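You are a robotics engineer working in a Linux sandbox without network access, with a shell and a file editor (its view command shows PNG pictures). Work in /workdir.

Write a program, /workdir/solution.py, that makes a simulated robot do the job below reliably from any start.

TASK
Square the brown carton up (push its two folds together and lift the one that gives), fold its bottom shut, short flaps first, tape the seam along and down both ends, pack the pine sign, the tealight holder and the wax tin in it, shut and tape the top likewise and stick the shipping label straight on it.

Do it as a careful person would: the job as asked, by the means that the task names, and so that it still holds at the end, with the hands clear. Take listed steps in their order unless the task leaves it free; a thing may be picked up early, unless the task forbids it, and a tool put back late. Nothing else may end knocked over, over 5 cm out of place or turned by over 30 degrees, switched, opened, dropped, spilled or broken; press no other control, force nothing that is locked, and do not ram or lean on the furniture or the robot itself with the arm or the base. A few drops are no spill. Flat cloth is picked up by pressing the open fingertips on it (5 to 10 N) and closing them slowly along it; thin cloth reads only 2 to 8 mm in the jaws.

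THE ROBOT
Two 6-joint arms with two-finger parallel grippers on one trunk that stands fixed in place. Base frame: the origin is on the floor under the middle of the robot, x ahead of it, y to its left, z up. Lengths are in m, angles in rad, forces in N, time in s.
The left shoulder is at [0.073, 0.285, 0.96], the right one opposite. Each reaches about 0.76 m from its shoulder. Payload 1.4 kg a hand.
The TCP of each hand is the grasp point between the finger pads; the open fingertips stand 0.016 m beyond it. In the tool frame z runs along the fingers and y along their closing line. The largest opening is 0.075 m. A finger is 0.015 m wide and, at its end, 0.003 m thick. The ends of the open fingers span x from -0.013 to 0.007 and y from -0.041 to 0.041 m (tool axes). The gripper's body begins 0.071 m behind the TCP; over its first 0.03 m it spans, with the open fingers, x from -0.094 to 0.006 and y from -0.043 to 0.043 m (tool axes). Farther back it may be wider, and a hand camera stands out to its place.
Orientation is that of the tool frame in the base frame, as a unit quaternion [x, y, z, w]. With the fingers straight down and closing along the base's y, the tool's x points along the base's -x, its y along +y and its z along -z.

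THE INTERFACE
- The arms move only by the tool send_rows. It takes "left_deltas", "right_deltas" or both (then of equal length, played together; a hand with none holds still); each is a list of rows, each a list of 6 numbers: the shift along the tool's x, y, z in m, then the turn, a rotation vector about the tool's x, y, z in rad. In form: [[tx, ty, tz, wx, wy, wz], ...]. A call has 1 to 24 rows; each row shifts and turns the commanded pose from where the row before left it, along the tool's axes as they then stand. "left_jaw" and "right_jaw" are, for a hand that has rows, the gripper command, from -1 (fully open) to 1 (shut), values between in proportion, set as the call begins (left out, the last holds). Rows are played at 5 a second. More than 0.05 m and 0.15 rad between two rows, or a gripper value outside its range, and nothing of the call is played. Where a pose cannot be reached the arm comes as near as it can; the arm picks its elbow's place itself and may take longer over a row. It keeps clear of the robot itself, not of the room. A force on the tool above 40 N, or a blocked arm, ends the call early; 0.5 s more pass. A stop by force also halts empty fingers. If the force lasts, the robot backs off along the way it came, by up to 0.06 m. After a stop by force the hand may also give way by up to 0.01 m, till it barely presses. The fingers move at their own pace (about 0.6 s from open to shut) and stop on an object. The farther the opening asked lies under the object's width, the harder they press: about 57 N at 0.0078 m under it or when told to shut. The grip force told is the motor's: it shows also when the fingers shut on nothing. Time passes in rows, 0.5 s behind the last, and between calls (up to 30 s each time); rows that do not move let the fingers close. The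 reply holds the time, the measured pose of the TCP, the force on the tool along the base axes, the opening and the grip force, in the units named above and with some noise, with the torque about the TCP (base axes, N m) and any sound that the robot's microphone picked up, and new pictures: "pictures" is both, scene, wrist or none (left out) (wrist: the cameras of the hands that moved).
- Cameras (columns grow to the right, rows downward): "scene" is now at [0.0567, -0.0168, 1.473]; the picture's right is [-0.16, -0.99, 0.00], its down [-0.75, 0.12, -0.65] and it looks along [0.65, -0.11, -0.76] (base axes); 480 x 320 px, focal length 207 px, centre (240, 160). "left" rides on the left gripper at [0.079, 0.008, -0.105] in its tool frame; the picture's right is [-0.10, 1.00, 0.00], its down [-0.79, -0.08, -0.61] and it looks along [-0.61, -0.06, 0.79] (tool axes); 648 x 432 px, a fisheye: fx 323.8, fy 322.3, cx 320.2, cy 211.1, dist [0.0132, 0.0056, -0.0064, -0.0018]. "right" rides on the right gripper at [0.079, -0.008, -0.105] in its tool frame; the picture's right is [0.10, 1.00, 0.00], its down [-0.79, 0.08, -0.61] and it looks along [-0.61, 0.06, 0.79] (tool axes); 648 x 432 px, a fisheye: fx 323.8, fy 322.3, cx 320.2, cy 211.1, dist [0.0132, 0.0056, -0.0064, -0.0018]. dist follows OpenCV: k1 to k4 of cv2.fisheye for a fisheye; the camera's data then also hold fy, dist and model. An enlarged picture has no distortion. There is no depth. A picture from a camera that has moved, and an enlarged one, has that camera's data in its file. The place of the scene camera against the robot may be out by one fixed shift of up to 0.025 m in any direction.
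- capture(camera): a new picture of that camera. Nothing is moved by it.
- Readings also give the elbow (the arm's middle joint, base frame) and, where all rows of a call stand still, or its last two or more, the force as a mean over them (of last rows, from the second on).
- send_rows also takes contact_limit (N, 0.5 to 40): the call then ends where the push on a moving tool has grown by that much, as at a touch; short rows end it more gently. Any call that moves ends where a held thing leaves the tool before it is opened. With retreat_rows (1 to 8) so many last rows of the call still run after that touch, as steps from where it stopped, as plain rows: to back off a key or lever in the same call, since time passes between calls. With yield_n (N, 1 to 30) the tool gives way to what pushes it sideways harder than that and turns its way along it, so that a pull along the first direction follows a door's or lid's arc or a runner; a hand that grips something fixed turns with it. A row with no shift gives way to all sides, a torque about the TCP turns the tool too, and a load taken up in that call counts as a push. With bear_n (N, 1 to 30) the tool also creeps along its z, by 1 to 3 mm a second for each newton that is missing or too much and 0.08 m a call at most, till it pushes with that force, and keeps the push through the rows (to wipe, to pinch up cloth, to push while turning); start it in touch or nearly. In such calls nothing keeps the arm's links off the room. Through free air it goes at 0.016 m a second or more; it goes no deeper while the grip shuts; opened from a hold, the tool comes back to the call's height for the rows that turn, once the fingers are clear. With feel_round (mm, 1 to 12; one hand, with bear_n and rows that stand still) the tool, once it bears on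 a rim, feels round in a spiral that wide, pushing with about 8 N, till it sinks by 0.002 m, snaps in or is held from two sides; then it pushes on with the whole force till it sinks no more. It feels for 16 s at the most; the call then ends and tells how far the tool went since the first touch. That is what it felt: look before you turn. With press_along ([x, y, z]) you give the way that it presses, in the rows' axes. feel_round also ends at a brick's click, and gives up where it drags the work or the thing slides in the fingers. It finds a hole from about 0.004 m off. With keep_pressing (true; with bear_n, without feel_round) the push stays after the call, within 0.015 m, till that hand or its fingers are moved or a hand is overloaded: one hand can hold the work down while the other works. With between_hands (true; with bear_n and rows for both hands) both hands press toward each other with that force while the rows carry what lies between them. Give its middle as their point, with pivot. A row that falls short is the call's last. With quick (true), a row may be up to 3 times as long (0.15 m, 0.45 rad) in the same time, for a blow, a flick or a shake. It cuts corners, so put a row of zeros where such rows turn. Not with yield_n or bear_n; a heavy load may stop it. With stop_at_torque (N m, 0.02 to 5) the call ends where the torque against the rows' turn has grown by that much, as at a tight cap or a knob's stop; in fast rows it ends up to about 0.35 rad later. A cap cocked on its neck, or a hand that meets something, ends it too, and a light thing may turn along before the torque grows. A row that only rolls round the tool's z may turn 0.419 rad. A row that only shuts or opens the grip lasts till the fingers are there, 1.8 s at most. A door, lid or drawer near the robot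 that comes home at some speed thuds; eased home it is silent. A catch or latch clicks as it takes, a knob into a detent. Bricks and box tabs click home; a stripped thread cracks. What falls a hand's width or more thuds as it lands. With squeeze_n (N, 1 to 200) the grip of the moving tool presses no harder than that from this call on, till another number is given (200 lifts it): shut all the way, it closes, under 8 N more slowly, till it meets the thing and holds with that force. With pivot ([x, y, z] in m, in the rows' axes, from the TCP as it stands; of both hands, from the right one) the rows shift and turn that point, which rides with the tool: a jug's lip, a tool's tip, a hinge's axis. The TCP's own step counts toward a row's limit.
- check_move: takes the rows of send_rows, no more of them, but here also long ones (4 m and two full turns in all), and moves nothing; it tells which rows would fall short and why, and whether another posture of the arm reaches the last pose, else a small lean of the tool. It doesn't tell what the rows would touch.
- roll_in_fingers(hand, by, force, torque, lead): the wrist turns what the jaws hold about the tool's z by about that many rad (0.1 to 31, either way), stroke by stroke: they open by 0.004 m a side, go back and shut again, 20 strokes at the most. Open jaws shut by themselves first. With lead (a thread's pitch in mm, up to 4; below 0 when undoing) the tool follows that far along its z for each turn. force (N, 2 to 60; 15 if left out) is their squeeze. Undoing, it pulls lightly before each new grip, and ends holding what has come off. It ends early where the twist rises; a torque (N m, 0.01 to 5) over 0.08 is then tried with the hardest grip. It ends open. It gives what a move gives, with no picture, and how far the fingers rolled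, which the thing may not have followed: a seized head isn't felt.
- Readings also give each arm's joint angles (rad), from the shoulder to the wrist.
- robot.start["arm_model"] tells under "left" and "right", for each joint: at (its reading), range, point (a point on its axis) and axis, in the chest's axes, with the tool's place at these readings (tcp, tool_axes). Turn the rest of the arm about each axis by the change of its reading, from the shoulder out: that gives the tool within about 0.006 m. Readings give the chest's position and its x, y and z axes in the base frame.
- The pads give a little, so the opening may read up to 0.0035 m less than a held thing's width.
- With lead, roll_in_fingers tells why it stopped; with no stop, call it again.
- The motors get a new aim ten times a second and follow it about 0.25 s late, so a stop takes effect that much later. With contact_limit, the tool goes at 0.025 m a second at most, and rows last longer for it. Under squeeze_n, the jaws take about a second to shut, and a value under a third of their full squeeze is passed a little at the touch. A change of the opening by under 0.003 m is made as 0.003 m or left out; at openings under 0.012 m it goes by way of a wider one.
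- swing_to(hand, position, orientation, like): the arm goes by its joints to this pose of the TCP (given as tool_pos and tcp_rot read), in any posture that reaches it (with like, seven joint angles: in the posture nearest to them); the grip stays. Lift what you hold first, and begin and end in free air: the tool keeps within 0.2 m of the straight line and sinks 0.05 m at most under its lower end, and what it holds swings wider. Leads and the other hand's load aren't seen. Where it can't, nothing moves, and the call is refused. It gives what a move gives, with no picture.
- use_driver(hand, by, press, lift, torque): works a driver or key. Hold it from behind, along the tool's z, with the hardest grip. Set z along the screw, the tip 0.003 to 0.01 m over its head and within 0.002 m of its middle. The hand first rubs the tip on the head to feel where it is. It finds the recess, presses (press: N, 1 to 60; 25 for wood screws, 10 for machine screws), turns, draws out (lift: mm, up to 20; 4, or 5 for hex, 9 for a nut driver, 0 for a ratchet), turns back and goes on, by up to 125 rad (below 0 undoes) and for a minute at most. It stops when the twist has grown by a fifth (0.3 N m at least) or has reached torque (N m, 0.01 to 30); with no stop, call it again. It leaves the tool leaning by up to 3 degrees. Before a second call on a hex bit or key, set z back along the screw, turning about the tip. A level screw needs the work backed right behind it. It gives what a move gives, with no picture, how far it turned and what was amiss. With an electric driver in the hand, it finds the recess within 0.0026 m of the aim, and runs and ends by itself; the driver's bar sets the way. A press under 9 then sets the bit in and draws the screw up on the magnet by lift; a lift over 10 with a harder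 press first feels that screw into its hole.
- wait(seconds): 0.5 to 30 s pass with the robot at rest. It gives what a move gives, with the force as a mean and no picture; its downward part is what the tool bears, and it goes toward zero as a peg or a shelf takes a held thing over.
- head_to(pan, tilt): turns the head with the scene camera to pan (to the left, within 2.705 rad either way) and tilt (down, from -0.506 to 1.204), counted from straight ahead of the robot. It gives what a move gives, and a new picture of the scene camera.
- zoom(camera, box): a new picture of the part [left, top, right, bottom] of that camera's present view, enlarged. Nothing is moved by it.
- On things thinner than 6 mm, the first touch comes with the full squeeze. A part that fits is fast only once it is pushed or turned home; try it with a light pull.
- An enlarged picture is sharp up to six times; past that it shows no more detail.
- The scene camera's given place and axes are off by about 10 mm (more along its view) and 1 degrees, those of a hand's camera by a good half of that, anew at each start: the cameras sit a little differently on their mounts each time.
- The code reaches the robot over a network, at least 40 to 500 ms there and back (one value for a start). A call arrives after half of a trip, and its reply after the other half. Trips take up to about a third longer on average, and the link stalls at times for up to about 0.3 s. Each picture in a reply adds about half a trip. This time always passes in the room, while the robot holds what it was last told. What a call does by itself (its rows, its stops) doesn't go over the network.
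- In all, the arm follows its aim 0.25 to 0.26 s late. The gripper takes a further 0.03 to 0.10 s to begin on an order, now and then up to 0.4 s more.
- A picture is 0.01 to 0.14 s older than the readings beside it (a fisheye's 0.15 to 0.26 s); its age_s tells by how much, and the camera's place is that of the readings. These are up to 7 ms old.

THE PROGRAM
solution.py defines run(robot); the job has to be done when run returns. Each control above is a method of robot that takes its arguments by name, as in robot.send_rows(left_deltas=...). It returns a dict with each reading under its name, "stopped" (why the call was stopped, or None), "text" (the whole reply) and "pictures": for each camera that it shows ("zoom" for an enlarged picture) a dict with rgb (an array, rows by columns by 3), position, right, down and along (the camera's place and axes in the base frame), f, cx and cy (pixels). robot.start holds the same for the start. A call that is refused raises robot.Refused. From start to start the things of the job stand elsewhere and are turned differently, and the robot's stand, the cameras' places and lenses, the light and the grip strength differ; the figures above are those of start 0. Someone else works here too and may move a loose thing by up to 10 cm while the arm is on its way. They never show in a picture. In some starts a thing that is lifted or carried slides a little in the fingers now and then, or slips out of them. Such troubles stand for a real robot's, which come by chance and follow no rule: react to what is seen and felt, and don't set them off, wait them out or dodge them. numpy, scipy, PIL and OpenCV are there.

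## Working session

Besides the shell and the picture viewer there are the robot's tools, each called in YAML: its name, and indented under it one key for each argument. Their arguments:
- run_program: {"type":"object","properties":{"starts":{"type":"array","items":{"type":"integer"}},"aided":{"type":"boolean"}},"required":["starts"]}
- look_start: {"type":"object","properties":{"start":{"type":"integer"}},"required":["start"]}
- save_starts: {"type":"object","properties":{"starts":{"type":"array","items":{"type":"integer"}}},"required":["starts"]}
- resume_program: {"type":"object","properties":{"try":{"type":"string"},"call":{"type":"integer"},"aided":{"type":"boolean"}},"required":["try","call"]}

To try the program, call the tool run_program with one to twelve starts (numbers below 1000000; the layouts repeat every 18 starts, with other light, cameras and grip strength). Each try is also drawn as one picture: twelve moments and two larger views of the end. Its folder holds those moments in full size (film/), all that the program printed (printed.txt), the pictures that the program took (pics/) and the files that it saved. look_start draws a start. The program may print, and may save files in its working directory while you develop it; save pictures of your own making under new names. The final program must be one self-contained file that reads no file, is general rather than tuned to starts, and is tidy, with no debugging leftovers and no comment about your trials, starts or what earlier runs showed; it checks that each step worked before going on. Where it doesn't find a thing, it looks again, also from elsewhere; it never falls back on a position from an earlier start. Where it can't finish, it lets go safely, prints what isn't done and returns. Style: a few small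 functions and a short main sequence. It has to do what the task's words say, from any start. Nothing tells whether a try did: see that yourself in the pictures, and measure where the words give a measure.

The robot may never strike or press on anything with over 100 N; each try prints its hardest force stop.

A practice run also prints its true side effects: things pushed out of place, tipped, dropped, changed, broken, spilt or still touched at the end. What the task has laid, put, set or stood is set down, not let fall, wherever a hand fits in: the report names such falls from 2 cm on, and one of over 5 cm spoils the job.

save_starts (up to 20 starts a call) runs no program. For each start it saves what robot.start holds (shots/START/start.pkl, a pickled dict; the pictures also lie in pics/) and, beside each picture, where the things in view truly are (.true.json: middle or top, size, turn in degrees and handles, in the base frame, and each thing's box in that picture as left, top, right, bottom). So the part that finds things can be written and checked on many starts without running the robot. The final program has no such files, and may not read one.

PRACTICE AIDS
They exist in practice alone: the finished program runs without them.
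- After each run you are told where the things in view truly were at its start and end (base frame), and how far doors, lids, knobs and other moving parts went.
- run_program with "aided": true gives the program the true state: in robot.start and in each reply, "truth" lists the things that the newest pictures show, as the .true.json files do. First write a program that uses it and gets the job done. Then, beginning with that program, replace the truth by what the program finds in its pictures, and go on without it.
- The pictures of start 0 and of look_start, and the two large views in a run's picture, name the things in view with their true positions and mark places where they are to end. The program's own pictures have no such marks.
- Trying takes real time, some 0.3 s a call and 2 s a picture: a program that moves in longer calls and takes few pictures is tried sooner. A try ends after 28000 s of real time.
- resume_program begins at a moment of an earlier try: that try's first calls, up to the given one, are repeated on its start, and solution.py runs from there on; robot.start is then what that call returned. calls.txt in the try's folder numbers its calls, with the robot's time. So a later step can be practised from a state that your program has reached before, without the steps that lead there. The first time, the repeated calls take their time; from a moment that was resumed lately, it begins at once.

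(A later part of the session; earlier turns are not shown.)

```bash
cd /workdir && wc -l src/*.py && cat src/h_tape.py
```

```text
   104 src/a_geometry.py
   347 src/b_arms.py
   116 src/c_things.py
   237 src/d_eyes.py
   174 src/d_find.py
    80 src/d_gauge.py
   208 src/d_head.py
   163 src/e_square.py
   197 src/f_turn.py
   170 src/g_flaps.py
   171 src/h_tape.py
   154 src/i_pack.py
   123 src/j_label.py
    71 src/y_flow.py
    18 src/z_main.py
  2333 total
# ---------------------------------------------------------------- the tape gun

CARRY_HOLDS = [handle_hold(1, *how) for how in ((75, 0.215, 0), (85, 0.219, 0.003), (95, 0.228, 0.008), (105, 0.24, 0.011))]
WORK_HOLD = handle_hold(-1, 75, 0.195, 0)
GUN_JAWS = 0.052


def hold_room(arms, hold, *guns):
    return arms.room(['gun', 'black board'], GUN_JAWS, left=[hold.pose(gun).back(by) for gun in guns for by in (0, 0.08)])


def carry_hold(arms, *guns):
    return max(CARRY_HOLDS, key=lambda hold: min(0.02, hold_room(arms, hold, *guns)))


def pick_gun(arms, eyes, hold):
    """Lift the gun; gives the hold as it has come out."""
    arms.arm['left'].take()
    gun = approach(arms, eyes.gun, lambda gun: dict(left=hold.pose(gun).back(0.07)), opening=GUN_JAWS)
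    arms.move(step=0.012, rest=1, left=hold.pose(gun))
    expect(arms.held_up('left') < 0.016, 'the fingers do not get down round the handle')
    hold = hold._replace(at=hold.at - max(0, arms.held_up('left') - 0.002) * hold.axes[:, 2])  # DEV log(arms, 'pick held up %.0f' % (1000 * arms.held_up('left')))
    arms.move(rest=4, opening=0, left=hold.pose(gun))
    expect(0.012 < arms.gap('left') < 0.035, 'the handle is not between the fingers')
    arms.arm['left'].take(*hold.load(), hold.pose(gun))
    arms.things.pop('gun')
    arms.move(step=0.012, left=hold.pose(gun).moved(0.03 * UP))
    return hold


def put_gun(arms, eyes, hold, gun):
    arms.set_down('left', hold.pose(gun), GUN_JAWS, 0.08)
    eyes.foresee_gun(gun)


def move_gun(arms, eyes, to):
    """Lay the gun at one of its places on its board."""
    place = eyes.gun_places[to]
    for _ in range(3):
        gun = eyes.gun()
        if norm(gun.block().middle - place.block().middle) < 0.025 and gun.axes[:, 0] @ place.axes[:, 0] > cos(12):
            return
        put_gun(arms, eyes, pick_gun(arms, eyes, carry_hold(arms, gun, place)), place)
        arms.park('left')
    raise Trouble('the tape gun is not in its place')


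def gun_stand(arms, home):
    """Where the gun waits between jobs: across the free end of its board, so that both holds reach it."""
    board, carry = arms.things['black board'], carry_hold(arms, home)

    def lying(yaw, ahead, aside):
        return lying_gun([*(board.middle + board.axes @ [ahead, aside, 0])[:2], yaw])

    def merit(yaw, ahead, aside):
        gun = lying(yaw, ahead, aside)
        beside_feeder = (arms.things['feeder'].gap(gun.roller + GUN_BALLS[:, :3] @ gun.axes.T) - GUN_BALLS[:, 3]).min()
        room = min(0.028, hold_room(arms, carry, gun) + 0.008, hold_room(arms, WORK_HOLD, gun), beside_feeder + 0.005)
        return room + 0.02 * aside - 0.00005 * abs(yaw + 80)

    return lying(*best(merit, (-95, -90, -85, -80, -75, -70, -60), np.arange(-0.085, -0.04, 0.01), (0.09, 0.065, 0.04, 0.025, 0.01, -0.01)))


def roller_at(box, hold, along, height, lean, push=0.0, press=0.0):
    """The gun upright in the seam's plane, its handle leaning toward the left end."""
    nose, way = -cos(lean) * UP - sin(lean) * box.along, cos(lean) * box.along - sin(lean) * UP
    gun = Gun(box.top + along * box.along + height * UP, np.column_stack([nose, -way, np.cross(way, nose)]))
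    return hold.pose(gun, push * box.along - press * UP)


def sight_gun(arms, eyes, hold):
    """Measure how the gun really sits in the hand."""
    tcp, axes = arms.reading('left')
    gun = eyes.held_gun(hold.gun(tcp, axes))
    hold = Hold(axes.T @ (gun.roller - tcp), axes.T @ gun.axes)
    arms.arm['left'].take(*hold.load(), arms.arm['left'].origin)
    return hold


def roll(arms, box, hold, *places, step=0.006, rest=1, trim=()):
    """Lead the roller through places and keep it over the seam. Gives the words for what was heard."""
    arms.heard.clear()
    arms.move(step=step, rest=rest, left=[roller_at(box, hold, *place) for place in places])
    arms.trim('left', box.across, *trim)
    return arms.heard.copy()


def tack(arms, box, hold):
    """A short strip across the middle of the seam keeps the flaps shut while the right hand makes way.
    Tells whether the tape was heard to take hold and to unroll."""
    go, low = functools.partial(roll, arms, box, hold), ROLLER - 0.004
    go((0.005, 0.028, 33), step=0.012, rest=2, trim=(UP, box.along))
    press = next((press for press in (7, 10, 13) if 'rip' in go((0.005, low, 33), (0.005, low, 33, 0, press), step=0.005)), 0)
    heard = go((0.04, low, 29, 0, press), step=0.01, trim=[box.along]) | go((0.08, low, 25, 0, press), step=0.01)
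    go((0.08, ROLLER, 25), (0.08, 0.08, 25), (0.095, 0.12, 25), step=0.012, rest=0)
    return press and 'rip' in heard


def steady(box, across, force=0.0, height=0.0):
    """The right fingertips on the shut flaps: beside the seam with the hand leaning out of the gun's way, or on the seam."""
    along, bearing, pitch = (np.interp(across, [0, 0.055], ends) for ends in ([-0.06, -0.04], [50, 40], [46, 35]))
    axes = frame(box.axes @ [-cos(pitch) * sin(bearing), cos(pitch) * cos(bearing), -sin(pitch)], UP)
    return Pose(box.top + along * box.along + across * box.across + height * UP, axes, -force * UP, np.array([-0.011, 0, 0.015]))


def run_strip(arms, eyes, hold):
    """One strip up the right end, along the seam and down the left end, cut off on the blade.
    Tells whether the tape was heard to unroll on both ends."""
    box, end, tail = eyes.box, HALF_LENGTH + CARD + ROLLER, 0.055

    def go(*places, **how):
        return roll(arms, box, hold, *places, **how)

    go((-end - 0.025, 0.04, 25), step=0.02)
    go((-end - 0.025, -tail + 0.003, 12), step=0.01, trim=(UP, box.along))
    touch = go((-end - 0.012, -tail + 0.003, 8), (-end - 0.002, -tail + 0.004, 6), trim=[UP])
    presses = ((-end, -tail + up, 6, push) for up, push in ((0.006, 6), (0.013, 7.5), (0.019, 9)))
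    expect(any('rip' in touch | go(press, rest=2) for press in presses), 'the tape does not take hold')
    rising = go((-end, -0.022, 6, 5))
    early = go((-end, -0.002, 7, 5), trim=[UP])
    early |= go((-end, 0.004, 8, 3), (-end + 0.002, ROLLER, 10, 1), trim=[UP])
    up_the_end = 'rip' in rising | early
    early |= go((-end + 0.012, ROLLER + 0.003, 14), (-end + 0.024, ROLLER + 0.002, 18), trim=[box.along])
    arms.arm['left'].bias = arms.arm['left'].bias * [1, 1, 0]
    for along, lean in ((-0.085, 20), (-0.03, 31), (0.03, 42), (0.085, 50)):
        early |= go((along, ROLLER, lean, 0, 7), step=0.01, trim=[box.along])
    arms.move(step=0.012, right=[steady(box, 0.055), steady(box, 0.055, 0, 0.035), steady(box, 0, 0, 0.035)])
    box = eyes.carton()
    arms.reach(right=steady(box, 0, 0, 0.015))
    arms.move(step=0.008, right=[steady(box, 0), steady(box, 0, 14)])
    early |= go((end - 0.02, ROLLER, 54, 0, 5), (end - 0.012, ROLLER, 58), trim=[box.along])
    early |= go((end - 0.002, ROLLER / 2, 61), (end, -0.008, 63), (end, -0.02, 63), trim=[UP])
    late = go((end, -0.022, 63, -5), (end, -0.037, 63, -6), trim=[UP])
    early |= late
    late |= go((end, -tail, 63, -6), trim=[UP])
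    down_the_end = 'rip' in late and arms.lag('left')[2] > -0.02
    go((end, -tail, 28, -4), step=0.008)
    go((0.16, -0.03, 25), (0.17, 0.06, 20), step=0.012)
    return up_the_end and down_the_end and 'snap' not in early


def seal(arms, eyes):
    """Fold the long flaps shut and tape them."""
    if eyes.carton().taped:
        slide(arms, eyes, eyes.site, taping_yaw(eyes.site) - 2)
        arms.park()
    else:
        shut_long_flaps(arms, eyes)
    hold = pick_gun(arms, eyes, WORK_HOLD)
    arms.move(left=arms.aim('left').moved(0.08 * UP))
    box = eyes.carton()
    arms.travel(left=roller_at(box, hold, 0.03, 0.05, 25))
    hold = sight_gun(arms, eyes, hold)
    if not box.taped:
        expect(tack(arms, box, hold), 'the tape does not take hold')
        arms.withdraw('right')
        expect(eyes.carton().flaps[NEAR] > 78, 'the tack does not hold')
        eyes.or_else = []
        box = eyes.carton(skew=90, flaps=SHUT, taped=True)
    expect(abs(box.yaw - taping_yaw(eyes.site)) < 14, 'the carton has turned')
    arms.travel(right=steady(box, 0.055, 0, 0.03), opening=0)
    arms.move(step=0.008, rest=1, right=[steady(box, 0.055), steady(box, 0.055, 14)])
    arms.move(rest=2, left=roller_at(box, hold, -0.06, 0.05, 15))
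    hold = sight_gun(arms, eyes, hold)
    whole = run_strip(arms, eyes, hold)  # DEV print('STRIP', whole)
    arms.withdraw('right')
    put_gun(arms, eyes, hold, eyes.gun_places['stand'])
    arms.park()  # DEV eyes.carton(); ends(arms, eyes)
    expect(whole, 'the strip is not whole')
```

```bash
cd /workdir && cat src/g_flaps.py && cat src/y_flow.py
```

```text
# ---------------------------------------------------------------- the flaps


def taping_yaw(site):
    """The carton is taped turned to the right so that the arms pass each other: the more so, the farther right it stands."""
    return np.interp(site[1], [-0.04, -0.02, 0.02], [-34, -30.5, -27.5])


def on_flap(box, flap, angle, reach, out=0.0):
    """A point on a flap's outer face with the flap folded in by angle, the way to its free edge, and its normal."""
    side = 1 if flap in (NEAR, RIGHT_END) else -1
    if flap in (NEAR, FAR):
        inward, hinge = side * box.across, LONG_HINGE * UP - side * HALF_WIDTH * box.across
    else:
        inward, hinge = side * yawed(box.skew - 90) @ box.along, SHORT_HINGE * UP - side * HALF_LENGTH * box.along
    edgeward, normal = cos(angle) * UP + sin(angle) * inward, sin(angle) * UP - cos(angle) * inward
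    return box.middle + hinge - CARD / 2 * inward + reach * edgeward + (0.002 + out) * normal, edgeward, normal


def ease_short_flaps(arms, eyes, foot, bends):
    """Pinch both short flaps, bring the carton to a place by them, lean it over if it is askew, and bend their
    stiff creases outward: pushed in unbent, they would fold the carton flat again."""
    def pinch(hand, box, angle, height=0.0):
        point, edgeward, normal = on_flap(box, LEFT_END if hand == 'left' else RIGHT_END, angle, 0.047, -0.002)
        across = SIDE[hand] * np.cross(normal, edgeward)
        edgeward = cos(max(angle, 0)) * edgeward + sin(max(angle, 0)) * normal
        return Pose(point + height * edgeward, frame(sin(ahead) * across - cos(ahead) * edgeward, -across))

    def hands(box, angle=None, height=0.0):
        return {hand: pinch(hand, box, box.flaps[flap] if angle is None else angle, height) for hand, flap in (('left', LEFT_END), ('right', RIGHT_END))}

    ahead = np.interp(max(eyes.carton().foot[0], foot[0]), [0.33, 0.45], [18, 35])
    box = approach(arms, eyes.carton_place, lambda box: hands(box, None, 0.055), opening=0.05)
    arms.reach(**hands(box))
    arms.grip(left=0, right=0)
    expect(all(0.0005 < arms.gap(hand) < 0.008 for hand in SIDE), 'a short flap is not between the fingers')
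    way = [box._replace(foot=box.foot + k * (foot - box.foot), yaw=(1 - k) * box.yaw, skew=box.skew + k * (90 - box.skew)) for k in (0.33, 0.67, 1)]
    arms.move(step=0.012, **in_step(*map(hands, way)))
    if box.skew < 86:
        for leans, rest in (((14, 28, 42, 55), 6), ((42, 28, 14, 0), 0)):
            arms.move(step=0.008, rest=rest, **in_step(*(hands(way[-1]._replace(yaw=-lean / 2, skew=90 + lean)) for lean in leans)))
    arms.move(step=0.006, rest=2, **in_step(*(hands(way[-1], angle, -0.004) for angle in np.linspace(0, bends[0], 5))))
    arms.move(step=0.008, rest=1, **in_step(*(hands(way[-1], angle) for angle in np.linspace(*bends, 5))))
    arms.grip(left=0.03, right=0.03)
    arms.move(step=0.015, **hands(way[-1], bends[1], 0.06))
    eyes.foresee(foot=foot, yaw=0, skew=90, flaps=(*box.flaps[:2], min(bends[1], 0), min(bends[1], 0)))


def ease_bottom(arms, eyes):
    ease_short_flaps(arms, eyes, eyes.site, (-45, -6))


def fold_short_flaps(arms, eyes):
    """Bend both short flaps right down into the carton, so that they stay down when let go.
    The first push is brisk and made with spread fingers, so that the carton does not slip out sideways."""
    def finger(hand, box, angle, force=0.0, out=0.0):
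        point, _, normal = on_flap(box, LEFT_END if hand == 'left' else RIGHT_END, angle, np.interp(angle, [0, 60, 150], [0.062, 0.055, 0.045]), out)
        tilt = np.interp(angle, [0, 60, 90, 135, 150, 180], [29, 41, 50, 58, 64, 89])
        return touching(point, normal, leaning(hand, box._replace(yaw=box.yaw + box.skew - 90), tilt, 90), force)

    def hands(box, *how):
        return {hand: finger(hand, box, *how) for hand in SIDE}

    for enough in (88, 86, 76, 70):
        box = eyes.carton()
        start = min(box.flaps[LEFT_END], box.flaps[RIGHT_END])
        if start > enough:
            return
        if abs(box.skew - 90) > 6 and max(box.flaps) < 30:
            arms.withdraw(*SIDE, by=0.06)
            arms.park()
            ease_bottom(arms, eyes)
            continue
        start = min(start, 45)
        box = approach(arms, eyes.carton_place, lambda box: hands(box, start, 0, 0.025), opening=0.06)
        arms.reach(**hands(box, start, 0, 0.004))
        eyes.or_else = [box]
        box = box._replace(yaw=box.yaw + (box.skew - 90) / 2, skew=90)
        arms.move(step=0.045, **in_step(hands(box, (start + 62) / 2, 2.4), hands(box, 62, 4.5)))
        arms.move(step=0.01, opening=0, **in_step(*(hands(box, a, 3) for a in range(75, 151, 15))))
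        for hand in SIDE:
            arms.move(step=0.01, rest=2, **{hand: [finger(hand, box, a, 4) for a in (165, 178)]})
            arms.move(step=0.012, **{hand: [finger(hand, box, a, 3) for a in (165, 150)]})
        arms.move(step=0.015, **in_step(*(hands(box, a) for a in (135, 120, 105, 90, 75)), hands(box, 45, 0, 0.035)))
        eyes.foresee(yaw=box.yaw, skew=90, flaps=(0, 0, 97, 97))
    raise Trouble('the short flaps do not stay down')


def on_seam(hand, box, along, across, force=0.0, height=0.0, toward=90):
    point = box.top + along * box.along + across * box.across + height * UP
    return Pose(point, leaning(hand, box, 45, toward), -force * UP, np.array([0.003, 0, 0.016]))


def tow(arms, eyes, foot, yaw, hand='right'):
    """Pinch the standing carton's far flap and slide the carton by it to a place."""
    def pinch(box, force=ZERO, lift=0.0):
        point = on_flap(box, FAR, angle, 0.058 + lift, -0.002)[0] + 0.045 * SIDE[hand] * box.along
        return {hand: Pose(point, turn(box.along, -angle) @ leaning(hand, box, tilt, 90), force, ZERO)}

    arms.park(*(name for name, arm in arms.arm.items() if arm.origin is None))
    angle, tilt = eyes.carton().flaps[FAR], np.interp(max(eyes.box.foot[0], foot[0]), [0.37, 0.45], [42, 28])
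    held = box = approach(arms, eyes.carton_place, lambda box: pinch(box, lift=0.045), opening=0.05)
    arms.reach(**pinch(box))
    arms.grip(**{hand: 0})
    expect(0.0005 < arms.gap(hand) < 0.008, 'the far flap is not between the fingers')
    for _ in range(3):
        held = held._replace(foot=held.foot + foot - box.foot, yaw=held.yaw + yaw - box.yaw)
        arms.move(step=0.012, rest=1, **pinch(held, -2 * UP))
        box = eyes.carton(stiff=True, foot=foot, yaw=yaw)
        if norm(box.foot - foot) < 0.01 and abs(box.yaw - yaw) < 3:
            break
    arms.move(rest=3, opening=0.03, **pinch(held))
    arms.move(step=0.015, **pinch(held, lift=0.055))


def creasing(box, flap, done=0.0, share=0.0, out=0.0, height=0.0):
    """One hand on a long flap that is folded by the fraction done. The other props the light carton against it:
    the right one by the springy far flap, the left one at the near wall."""
    def finger(hand, point, toward, force):
        return Pose(point + height * UP, leaning(hand, box, 42, toward), force, np.array([0, 0, 0.016]))

    def bending(hand, flap, bend):
        angle = box.flaps[flap] + bend
        point, _, normal = on_flap(box, flap, angle, np.interp(angle, [0, 45], [0.06, 0.054]), out + 0.004 * cos(angle) ** 2)
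        return finger(hand, point, 45 + angle / 4 if hand == 'left' else 88, -share * min(bend / 5, 7) * normal)

    bend = done * (90 - box.flaps[flap])
    if flap == NEAR:
        return dict(left=bending('left', NEAR, bend), right=bending('right', FAR, np.interp(done, [0, 0.4, 0.57, 1], [0, 33, 30, 8])))
    right = bending('right', FAR, bend)
    return dict(left=finger('left', on_flap(box, NEAR, 0, -0.014, out + 0.002)[0], 65, right.force * [-1, -1, 0]), right=right)


def crease_long_flap(arms, eyes, flap):
    """Fold a long flap right down; it springs back half way."""
    box = approach(arms, eyes.carton_place, lambda box: creasing(box, flap, 0, 0, 0.025, 0.04), opening=0)
    arms.move(step=0.015, **creasing(box, flap, 0, 0, 0.025))
    arms.reach(**creasing(box, flap, 0, 0, 0.004))
    eyes.or_else = [box]
    arms.move(step=0.02, rest=3, **in_step(*(creasing(box, flap, done, 1) for done in (0.13, 0.26, 0.4, 0.57, 0.72, 0.86, 1))))
    box = box._replace(flaps=(50, 50 if flap == FAR else box.flaps[FAR], *box.flaps[2:]))
    arms.move(step=0.012, **in_step(creasing(box, flap, 0, 0, 0.002), creasing(box, flap, 0, 0, 0.025, 0.03)))
    eyes.foresee(flaps=box.flaps)


def shut_long_flaps(arms, eyes):
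    """Crease the long flaps, and hold them shut with the right hand, one finger on each, near the carton's end."""
    def fingers(box, *how):
        return on_seam('right', box, -0.072, 0, *how)

    yaw = taping_yaw(eyes.site)
    for _ in range(9):
        box = eyes.carton()
        bring, slack = (tow, 1) if box.flaps[FAR] < 30 else (shift, 1.4)
        if norm(box.foot - eyes.site) > 0.025 * slack or not -7 * slack < box.yaw - yaw < 5:
            bring(arms, eyes, eyes.site, yaw + 2 * (box.turns == BOTTOM_UP))
        elif min(box.flaps[:2]) < 41:
            crease_long_flap(arms, eyes, NEAR if box.flaps[NEAR] < 41 else FAR)
        else:
            arms.park('left')
            box = approach(arms, eyes.carton_place, lambda box: dict(right=fingers(box, 0, 0.075)), opening=0.072)
            arms.reach(right=fingers(box, 0, 0.05))
            arms.move(step=0.008, right=[fingers(box, 2, 0.03), fingers(box, 8, 0.016)])
            arms.move(step=0.008, rest=1, opening=0.044, right=fingers(box, 13))
            arms.trim('right', box.across, box.along)
            arms.move(rest=2, right=fingers(box, 13.5))
            return expect(min(eyes.carton(flaps=SHUT).flaps[:2]) > 75, 'the long flaps are not shut')
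    raise Trouble('the long flaps are not creased')




# ---------------------------------------------------------------- the job


def look_round(arms, eyes):
    arms.park()
    eyes.survey()
    eyes.gauge_arms()
    eyes.take_stock()
    eyes.site = choose_site(arms, eyes.box)
    eyes.gun_places = dict(home=eyes.lying_gun, stand=gun_stand(arms, eyes.lying_gun))
    for name in GOODS:
        eyes.good(name)


STEPS = [('finding the things', look_round),
         ('laying the tape gun aside', move_gun, 'stand'),
         ('squaring the carton up', square_up),
         ('standing it bottom up', turn_to, BOTTOM_UP),
         ('easing the short bottom flaps', ease_bottom),
         ('folding the short bottom flaps', fold_short_flaps),
         ('shutting and taping the bottom', seal),
         ('turning the carton upright', turn_to, UPRIGHT),
         ('opening it wide', open_up),
         *((f'packing the {name}', pack, name) for name in GOODS),
         ('folding the short top flaps', fold_short_flaps),
         ('shutting and taping the top', seal),
         ('putting the tape gun back', move_gun, 'home'),
         ('laying the label on', put_label),
         ('rubbing the label on', rub_label)]
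TRIES = 4


def let_go(arms, eyes):
    """Ease off, put back what is carried and take both hands out of the way."""
    for hand, arm in arms.arm.items():
        arm.bias = ZERO
        if arm.origin is not None and arms.gap(hand) < 0.01:
            arm.take()
    arms.things['carton'] = eyes.box.block()._replace(half=eyes.box.block().half + 0.02)
    pinching = {hand: 0.03 for hand, arm in arms.arm.items() if arm.origin is None and arm.opening < 0.0005 < arms.gap(hand)}
    with contextlib.suppress(Trouble):
        arms.move(rest=3, opening=pinching, **{hand: Pose(arms.where(hand, TIP), arms.reading(hand)[1]) for hand in SIDE})
    for hand, arm in arms.arm.items():
        for _ in range(4):
            with contextlib.suppress(Trouble):
                arms.withdraw(hand)
            if arms.things['carton'].gap(arms.where(hand)) > 0.02:
                break
        if arm.origin is not None:
            arms.move(step=0.015, **{hand: arms.aim(hand).moved(0.06 * UP)})
            arms.set_down(hand, arm.origin, 0.075)
    arms.park()


def attempt(arms, eyes, title, step, *what):
    """Do a step; after trouble, let go, look at everything anew and try it again. Tells whether it is done."""
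    for count in range(TRIES):
        eyes.retries = count
        try:
            if count:
                let_go(arms, eyes)
            if count and step is not look_round:
                eyes.take_stock()
            step(arms, eyes, *what)
            eyes.or_else = []
            return True
        except Exception as trouble:
            print(f'Trouble {title}: {trouble}')  # DEV troubled(arms, eyes, title, trouble)
    return False
```

```bash
cd /workdir && cat src/b_arms.py && cat dev/m3.py && cat dev/l.sh
```

```text
# ---------------------------------------------------------------- the arms

LOW = np.array([-2.5, -1.536, 0.3, -1.536, -1.536, -2.059])
HIGH = np.array([2.5, 2.059, 3.054, 1.536, 1.536, 2.059])
EASY_LOW = np.where(np.arange(6) == 2, 0.8, LOW)  # a straighter elbow makes the joints' friction read as a large force
DRAG = np.array([0.005, 0.016, 0.019, 0.02, 0.018, 0.013])
STIFFNESS = np.array([80.0, 80, 80, 10, 10, 10])
PLATE = Block(np.array([-0.04, 0, 0.875]), np.eye(3), np.array([0.2, 0.42, 0.022]))
PALM = [(x, y, -0.085, 0.016) for x in (-0.08, -0.044, -0.008) for y in (-0.035, 0, 0.035)]
PALM += [(0.085, 0, -0.112, 0.022), (0.04, 0, -0.12, 0.01), (-0.044, 0, -0.11, 0.03), (-0.044, 0, -0.166, 0.03)]
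FINGER = np.array([(-0.044, 0.034, -0.068, 0.014), (-0.032, 0.021, -0.046, 0.014), (-0.018, 0.008, -0.022, 0.011)])
BODY_BALLS = 11 + len(PALM) + 2 * len(FINGER) + 2


# How far each arm's six joints and its shoulder are from what the robot takes them to be; see Eyes.gauge_arms.
AS_TOLD = np.zeros(9)
FAULTS = dict.fromkeys(SIDE, AS_TOLD)


def shoulder(hand, fault):
    return fault[6:] + [0.06, 0.3 * SIDE[hand], 0.96]


def chain(hand, q, fault=None):
    """The tool's place and axes, and points along the arm, for the motors' angles q."""
    fault = FAULTS[hand] if fault is None else fault
    yaw, lift, elbow, pitch, side, roll = np.moveaxis(q + fault[:6], -1, 0)[..., None]
    out = np.cos(yaw) * AHEAD + np.sin(yaw) * LEFT

    def ray(angle):
        return np.cos(angle) * out + np.sin(angle) * UP

    fore = np.pi / 2 - lift - elbow
    points = [shoulder(hand, fault) + 0.02 * out]
    for length, angle in ((0.264, fore + elbow), (0.06, fore + np.pi / 2), (0.245, fore), (0.074, fore - pitch)):
        points.append(points[-1] + length * ray(angle))
    z = np.cos(side) * ray(fore - pitch) + np.sin(side) * np.cross(UP, out)
    under = ray(fore - pitch - np.pi / 2)
    x = np.cos(roll) * under + np.sin(roll) * np.cross(z, under)
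    return points[-1] + 0.044 * x + 0.1662 * z, np.stack([x, np.cross(z, x), z], -1), points


def solve(hand, tcp, axes, fault=None):
    """The motors' angles for a pose, and by how much the tightest joint keeps within its range."""
    fault = FAULTS[hand] if fault is None else fault
    x, z = axes[..., 0], axes[..., 2]
    w = tcp - 0.1662 * z - 0.044 * x - shoulder(hand, fault)
    out = unit(w * [1, 1, 0])
    side = np.arcsin(np.clip((z * np.cross(UP, out)).sum(-1), -1, 1))
    dip = np.arctan2(-z[..., 2], (z * out).sum(-1))
    r, h = norm(w[..., :2]) - 0.02 - 0.074 * np.cos(dip), w[..., 2] + 0.074 * np.sin(dip)
    a, b, d = 0.264, np.hypot(0.245, 0.06), np.hypot(r, h)
    upper = np.arctan2(h, r) + np.arccos(np.clip((a * a + d * d - b * b) / (2 * a * d), -1, 1))
    fore = np.arctan2(h - a * np.sin(upper), r - a * np.cos(upper)) - np.arctan2(0.06, 0.245)
    under = -np.sin(dip)[..., None] * out - np.cos(dip)[..., None] * UP
    roll = np.arctan2((x * np.cross(z, under)).sum(-1), (x * under).sum(-1))
    q = np.stack([np.arctan2(w[..., 1], w[..., 0]), np.pi / 2 - upper, upper - fore, dip + fore, side, roll], -1) - fault[:6]
    return q, np.minimum(np.minimum(q - LOW, HIGH - q).min(-1), 10 * (a + b - d))


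def joints(hand, poses):
    return solve(hand, np.array([p.tcp for p in poses]), np.array([p.axes for p in poses]))


def jacobian(hand, q, at):
    tcp, axes, _ = chain(hand, q + 1e-4 * np.eye(7, 6))
    points = tcp + axes @ at
    return (points[:6] - points[6]) / 1e-4


def sag(hand, q):
    """How far the joints hang below their motors, by their play and under the arm's weight."""
    tcp, axes, (root, elbow, bend, wrist, knuckle) = chain(hand, q + 1e-4 * np.eye(7, 6))
    energy = (7.4 * (root + elbow) + 4.9 * (bend + wrist) + 3.9 * (wrist + knuckle) + 7.8 * (tcp + axes @ [-0.035, 0, -0.105])) @ UP
    torque = (energy[6] - energy[:6]) / 1e-4
    return 0.06 * torque / STIFFNESS + 0.004 * np.tanh(torque / 0.1)


def balls(hand, q, opening=0.0, held=(), fault=None):
    """Balls (x, y, z, radius) that fill the arm, the hand and what it holds, all but the fingertips."""
    tcp, axes, (root, elbow, bend, wrist, knuckle) = chain(hand, q, fault)
    fingers = [(FINGER + [0, opening / 2, 0, 0]) * [1, k, 1, 1] for k in (-1, 1)]
    tool = np.vstack([PALM, *fingers, np.reshape(held, (-1, 4))])
    links = [(root, elbow, k, 0.042) for k in (0.4, 0.7, 1)] + [(bend, wrist, k / 6, 0.037) for k in range(7)]
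    links += [(wrist, knuckle, 0.6, 0.042)]
    middles = np.concatenate([np.stack([a + k * (b - a) for a, b, k, _ in links], -2),
                              tcp[..., None, :] + tool[:, :3] @ np.swapaxes(axes, -1, -2)], -2)
    radii = np.broadcast_to([link[3] for link in links] + list(tool[:, 3]), middles.shape[:-1])
    return np.concatenate([middles, radii[..., None]], -1)


def apart(a, b):
    a, b = a[..., :, None, :], b[..., None, :, :]
    return (norm(a[..., :3] - b[..., :3]) - a[..., 3] - b[..., 3]).min((-1, -2))


class Arm:
    """One soft arm. It is led ahead of its joints' friction and bent by the force that is wanted."""

    def __init__(self, name, q):
        self.name = name
        self.opening = 0.075
        self.take()
        self.restart(q)

    def pose(self, q):
        return chain(self.name, q + sag(self.name, q))[:2]

    def restart(self, q, sure=False):
        tcp, axes = self.pose(q)
        self.command, self.aim, self.sure = chain(self.name, q, AS_TOLD)[:2], Pose(tcp + axes @ TIP, axes), sure
        self.lead, self.bias = np.zeros(6), ZERO

    def take(self, held=(), weight=0.0, weight_at=ZERO, origin=None):
        """Note the load, as balls in the tool's axes, and the pose in which it was taken."""
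        self.held, self.weight, self.weight_at, self.origin = held, weight, weight_at, origin

    def balls(self, q):
        tips = [(-0.003, k * self.opening / 2, 0.008, 0.01) for k in (-1, 1)]
        return balls(self.name, q, self.opening, [*tips, *self.held])

    def row(self, aim):
        """Step the command toward aim, and give that step as a row."""
        before, q = joints(self.name, [self.aim, aim])[0]
        self.aim, self.lead = aim, np.clip(self.lead + 8 * (q - before), -DRAG, DRAG)
        torque = jacobian(self.name, q, aim.at) @ aim.force + self.weight * jacobian(self.name, q, self.weight_at) @ UP
        q = solve(self.name, aim.tcp + self.bias, aim.axes)[0] - sag(self.name, q) + self.lead + torque / STIFFNESS
        tcp, axes, _ = chain(self.name, np.clip(q, LOW + 0.02, HIGH - 0.02), AS_TOLD)
        p, R = self.command
        shift, spin = R.T @ (tcp - p), Rot.from_matrix(R.T @ axes).as_rotvec()
        k = 1 / max(1, norm(shift) / 0.049, norm(spin) / 0.148)
        self.command = p + k * R @ shift, R @ Rot.from_rotvec(k * spin).as_matrix()
        return [float(k * v) for v in (*shift, *spin)]


def of_hand(value, hand):
    return value.get(hand) if isinstance(value, dict) else value


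def between(a, b, k):
    start = a.tcp + a.axes @ b.at
    spin = Rot.from_matrix(a.axes.T @ b.axes).as_rotvec()
    return Pose(start + k * (b.point - start), a.axes @ Rot.from_rotvec(k * spin).as_matrix(),
                a.force + k * (b.force - a.force), b.at)


def row_count(a, b, step):
    shift = norm(a.tcp + a.axes @ b.at - b.point) / step
    spin = Rot.from_matrix(a.axes.T @ b.axes).magnitude() / min(0.13, 0.06 + 3 * step)
    return int(np.ceil(max(1, shift, spin, norm(b.force - a.force) / 2.5) - 1e-6))


class Arms:
    """Both arms, the newest readings, and the things that the arms have to keep clear of."""

    def __init__(self, robot):
        self.robot, self.reply, self.things, self.heard = robot, robot.start, {}, set()
        self.arm = {hand: Arm(hand, self.angles(hand)) for hand in SIDE}
        self.chance = np.random.default_rng(0)

    def angles(self, hand):
        return solve(hand, np.array(self.reply[hand + '_tool_pos']), Rot.from_quat(self.reply[hand + '_tcp_rot']).as_matrix(), AS_TOLD)[0]

    def reading(self, hand):
        return self.arm[hand].pose(self.angles(hand))

    def aim(self, hand):
        return self.arm[hand].aim

    def where(self, hand, at=None):
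        tcp, axes = self.reading(hand)
        return tcp + axes @ (self.aim(hand).at if at is None else at)

    def lag(self, hand):
        return self.aim(hand).point - self.where(hand)

    def held_up(self, hand):
        return (self.where(hand, ZERO) - self.aim(hand).tcp)[2]

    def span(self):
        return norm(self.where('left') - self.where('right'))

    def gap(self, hand):
        return self.reply[hand + '_finger_gap']

    def body(self, hand):
        return self.arm[hand].balls(self.angles(hand))

    def move(self, step=0.03, rest=0, opening=None, **ways):
        """Lead each named hand through its pose or list of poses; two hands keep in step."""
        ways, aims = {h: [self.aim(h)] + ([w] if isinstance(w, Pose) else list(w)) for h, w in ways.items()}, []
        for i in range(1, min(map(len, ways.values()))):
            count = max(row_count(w[i - 1], w[i], step) for w in ways.values())
            aims += [{hand: between(w[i - 1], w[i], (k + 1) / count) for hand, w in ways.items()} for k in range(count)]
        aims += aims[-1:] * rest
        jaws = {hand: of_hand(opening, hand) for hand in ways if of_hand(opening, hand) is not None}
        for hand, width in jaws.items():
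            self.arm[hand].opening = width
        while aims:
            aims = aims[self.play(aims[:24], jaws):]

    def play(self, aims, jaws):
        """Send one row for each of the aims, and tell how many were played. That open fingers lose touch is no trouble."""
        arms = [self.arm[hand] for hand in aims[0]]
        self.reply = self.robot.send_rows(**{arm.name + '_deltas': [arm.row(aim[arm.name]) for aim in aims] for arm in arms},
                                          **{hand + '_jaw': 1 - width / 0.0375 for hand, width in jaws.items()})
        self.heard.update(re.findall(r'\w+', ' '.join(re.findall(r'^heard.*', self.reply['text'], re.M))))
        short = re.findall(r'(\w+) hand out of reach.*?: row ([\d, ]+).*?short by ([\d.]+)', self.reply['text'])
        if not self.reply['stopped'] and all(len(rows.split()) * float(by) < 0.015 for _, rows, by in short):
            for hand, _, _ in short:
                self.arm[hand].sure = False
            return len(aims)
        lost = re.search(r'row (\d+) \((\w+) hand\): the held thing left', self.reply['stopped'] or '')
        if lost and lost[2] in SIDE and self.arm[lost[2]].opening > 0:
            for hand, arm in self.arm.items():
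                arm.command, arm.aim = chain(hand, self.angles(hand), AS_TOLD)[:2], aims[:int(lost[1])][-1].get(hand, arm.aim)
            return int(lost[1])
        for hand, arm in self.arm.items():
            arm.sure = False
            if lost or arm in arms:
                arm.restart(self.angles(hand))
        raise Trouble('the arm was stopped: ' + (self.reply['stopped'] or 'out of reach'))

    def grip(self, **openings):
        self.move(rest=4, opening=openings, **{hand: self.aim(hand) for hand in openings})

    def trim(self, hand, *directions):
        """Make up for what the hand lags behind its aim, in all directions or in the given ones."""
        lag, arm = self.lag(hand), self.arm[hand]
        arm.bias = np.clip(arm.bias + 0.8 * (sum(d * (d @ lag) for d in directions) if directions else lag), -0.03, 0.03)

    def reach(self, step=0.012, **poses):
        """Move hands through free air to their poses, and make up for what they fall short."""
        self.move(step=step, rest=1, **poses)
        for _ in range(2):
            if max(norm(self.lag(hand)) for hand in poses) < 0.005:
                return
            for hand in poses:
                self.trim(hand)
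            self.move(rest=2, **poses)

    def clearance(self, body, ignore=()):
        middles, radii = body[..., :3], body[..., 3]
        gaps = [thing.gap(middles) for name, thing in self.things.items() if name not in ignore]
        gaps = np.min([middles[..., 2] - TABLE, PLATE.gap(middles), *gaps], 0) - radii
        return np.minimum(gaps.min(-1), apart(body[..., :2, :], body[..., 11:, :]))

    def room(self, ignore=(), opening=0.0, **ways):
        """How much room (m) the arms have in the tightest of these poses; a joint near its end counts as tight."""
        rooms, bodies = [], []
        for hand, poses in ways.items():
            q, margin = joints(hand, poses)
            width = of_hand(opening, hand)
            bodies.append(balls(hand, q, width, self.arm[hand].held))
            believed = balls(hand, q, width, fault=AS_TOLD)
            rooms += [margin.min() / 6, self.clearance(bodies[-1], ignore).min(), (PLATE.gap(believed[..., :3]) - believed[..., 3]).min()]
        return min(rooms + [apart(*bodies).min() + 0.01] if len(bodies) == 2 else rooms)

    def route(self, hand, goal, other, ignore):
        """Joint angles along a smooth way to goal that keeps clear of the things and of the other arm's way."""
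        arm, t = self.arm[hand], np.linspace(0, 1, len(other))[:, None]
        a, b = np.clip(joints(hand, [arm.aim, goal])[0], LOW, HIGH)
        low = np.min([a, b, EASY_LOW], 0)

        def way(bends):
            return np.clip(a + t * (b - a) + 3 * t * (1 - t) * ((1 - t) * bends[:, :1] + t * bends[:, 1:]), low, HIGH)

        def shortfall(bends):
            body = arm.balls(way(bends))
            gaps = np.minimum(self.clearance(body, ignore), apart(body[..., 5::2, :], other[..., 5::2, :]) - 0.015)
            need = np.minimum(gaps[0, 0] + 0.12 * t.T, gaps[0, -1] + 0.12 * (1 - t.T))
            return np.maximum(np.minimum(need, 0.03) - gaps, 0).max(1)

        raised = np.array([joints(hand, [pose.back(0.02).moved(by * UP) for pose in (arm.aim, goal)])[0] for by in (0.05, 0.12)])
        tries = np.concatenate([np.zeros((1, 2, 6)), raised - [(2 * a + b) / 3, (a + 2 * b) / 3]])
        for spread in (0.35, 0.35, 0.25, 0.25, 0.15, 0.15, 0.1, 0.1):
            best = tries[None, np.argmin(100 * shortfall(tries) + 0.2 * norm(tries).sum(1))]
            if shortfall(best)[0] < 0.002:
                break
            tries = np.concatenate([best, best + spread * self.chance.normal(size=(100, 2, 6))])
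        return way(best)[0]

    def travel(self, opening=None, ignore=(), **goals):
        """Bring hands through free air to their goals, and settle them there."""
        for hand in goals:
            self.arm[hand].opening = max(self.arm[hand].opening, of_hand(opening, hand) or 0)
            if not self.arm[hand].sure:
                self.resume(hand)
        bodies, ways = {hand: np.repeat(self.body(hand)[None], 17, 0) for hand in SIDE}, {}
        for hand, goal in goals.items():
            ways[hand] = self.route(hand, goal, bodies[OTHER[hand]], ignore)
            bodies[hand] = self.arm[hand].balls(ways[hand])
            self.arm[hand].bias = ZERO
        stride = max(np.abs(np.diff(q, axis=0)).max() for q in ways.values())
        every = max(k for k in (1, 2, 4) if k == 1 or k * stride < 0.12)
        for hand, q in ways.items():
            tcp, axes, _ = chain(hand, q[every:-1:every])
            ways[hand] = [Pose(p, R, ZERO, ZERO) for p, R in zip(tcp, axes)] + [goals[hand]]
        self.move(step=0.045, rest=1, opening=opening, **ways)
        for hand in goals:
            self.trim(hand)

    def resume(self, hand):
        """Tell the arm its pose anew, as the command is not known after a stop."""
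        q = np.clip(self.angles(hand), LOW + 0.02, HIGH - 0.02)
        tcp, axes, _ = chain(hand, q, AS_TOLD)
        with contextlib.suppress(self.robot.Refused):
            self.reply = self.robot.swing_to(hand=hand, position=tcp.tolist(), orientation=Rot.from_matrix(axes).as_quat().tolist())
            self.arm[hand].restart(q, sure=True)

    def withdraw(self, *hands, by=0.04):
        """Ease off, and draw the fingers back and up out of the work."""
        aims = {hand: self.aim(hand).pushing(ZERO) for hand in hands}
        self.move(step=0.015, **{hand: [aim, aim.back(by).moved(0.4 * by * UP)] for hand, aim in aims.items()})

    def set_down(self, hand, pose, opening, above=0.045):
        """Lower the load at a pose till it is borne, and let it go."""
        self.travel(**{hand: pose.moved(above * UP)})
        for height in (0.022, 0.011, 0.002, -0.007):
            self.move(step=0.006, rest=1, **{hand: pose.moved(height * UP)})  # DEV log(self, 'down %.0f held up %.0f F%s' % (1000 * height, 1000 * self.held_up(hand), fmt(self.reply[hand + '_force'])))
            if self.held_up(hand) > 0.006:
                break
        pose = pose.moved((height + self.held_up(hand) - 0.002) * UP)
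        self.arm[hand].take()
        self.move(**{hand: pose})
        self.grip(**{hand: opening})
        self.move(step=0.02, **{hand: pose.back(0.08)})

    def park(self, *hands, aside=0.5):
        """Take hands up and aside, out of the head's view."""
        self.travel(**{h: Pose(np.array([0.22, aside * SIDE[h], 0.975]), down(np.interp(aside, [0.1, 0.5], [-45, 50]) * SIDE[h])) for h in hands or SIDE})


def down(yaw=0.0):
    """Fingers straight down, the hand's camera on the side that is nearest at yaw 0."""
    return yawed(yaw) @ np.diag([-1.0, 1, -1])


def in_step(*moments):
    return {hand: [moment[hand] for moment in moments] for hand in moments[0]}


def best(score, *choices):
    """The combination of choices that scores highest; of equals, the first."""
    return max(itertools.product(*choices), key=lambda c: score(*c))


LOUD=[1]; TRACE={'roll'}; SHOW='zoom'; TRIES=1
def main(arms,eyes):
    restore('217_start320')
    hold=sight_gun(arms,eyes,WORK_HOLD); MORE['hold']=hold
    print(run_strip(arms,eyes,hold))
# l.sh run start from-pattern [n]
f=/workdir/runs/$1_start$2/log.txt; echo "== $2"; sed -n "/$3/,\$p" $f | grep -v "^level\|gun err\|tips\| span \|^Trouble" | sed 's/np.float64//g; s/the commanded pose.*//' | cut -c1-170 | awk '{k=$0; sub(/^ *[0-9]+ #[0-9]+ /,"",k); if(k!=p) print; p=k}' | head -${4:-40}
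```

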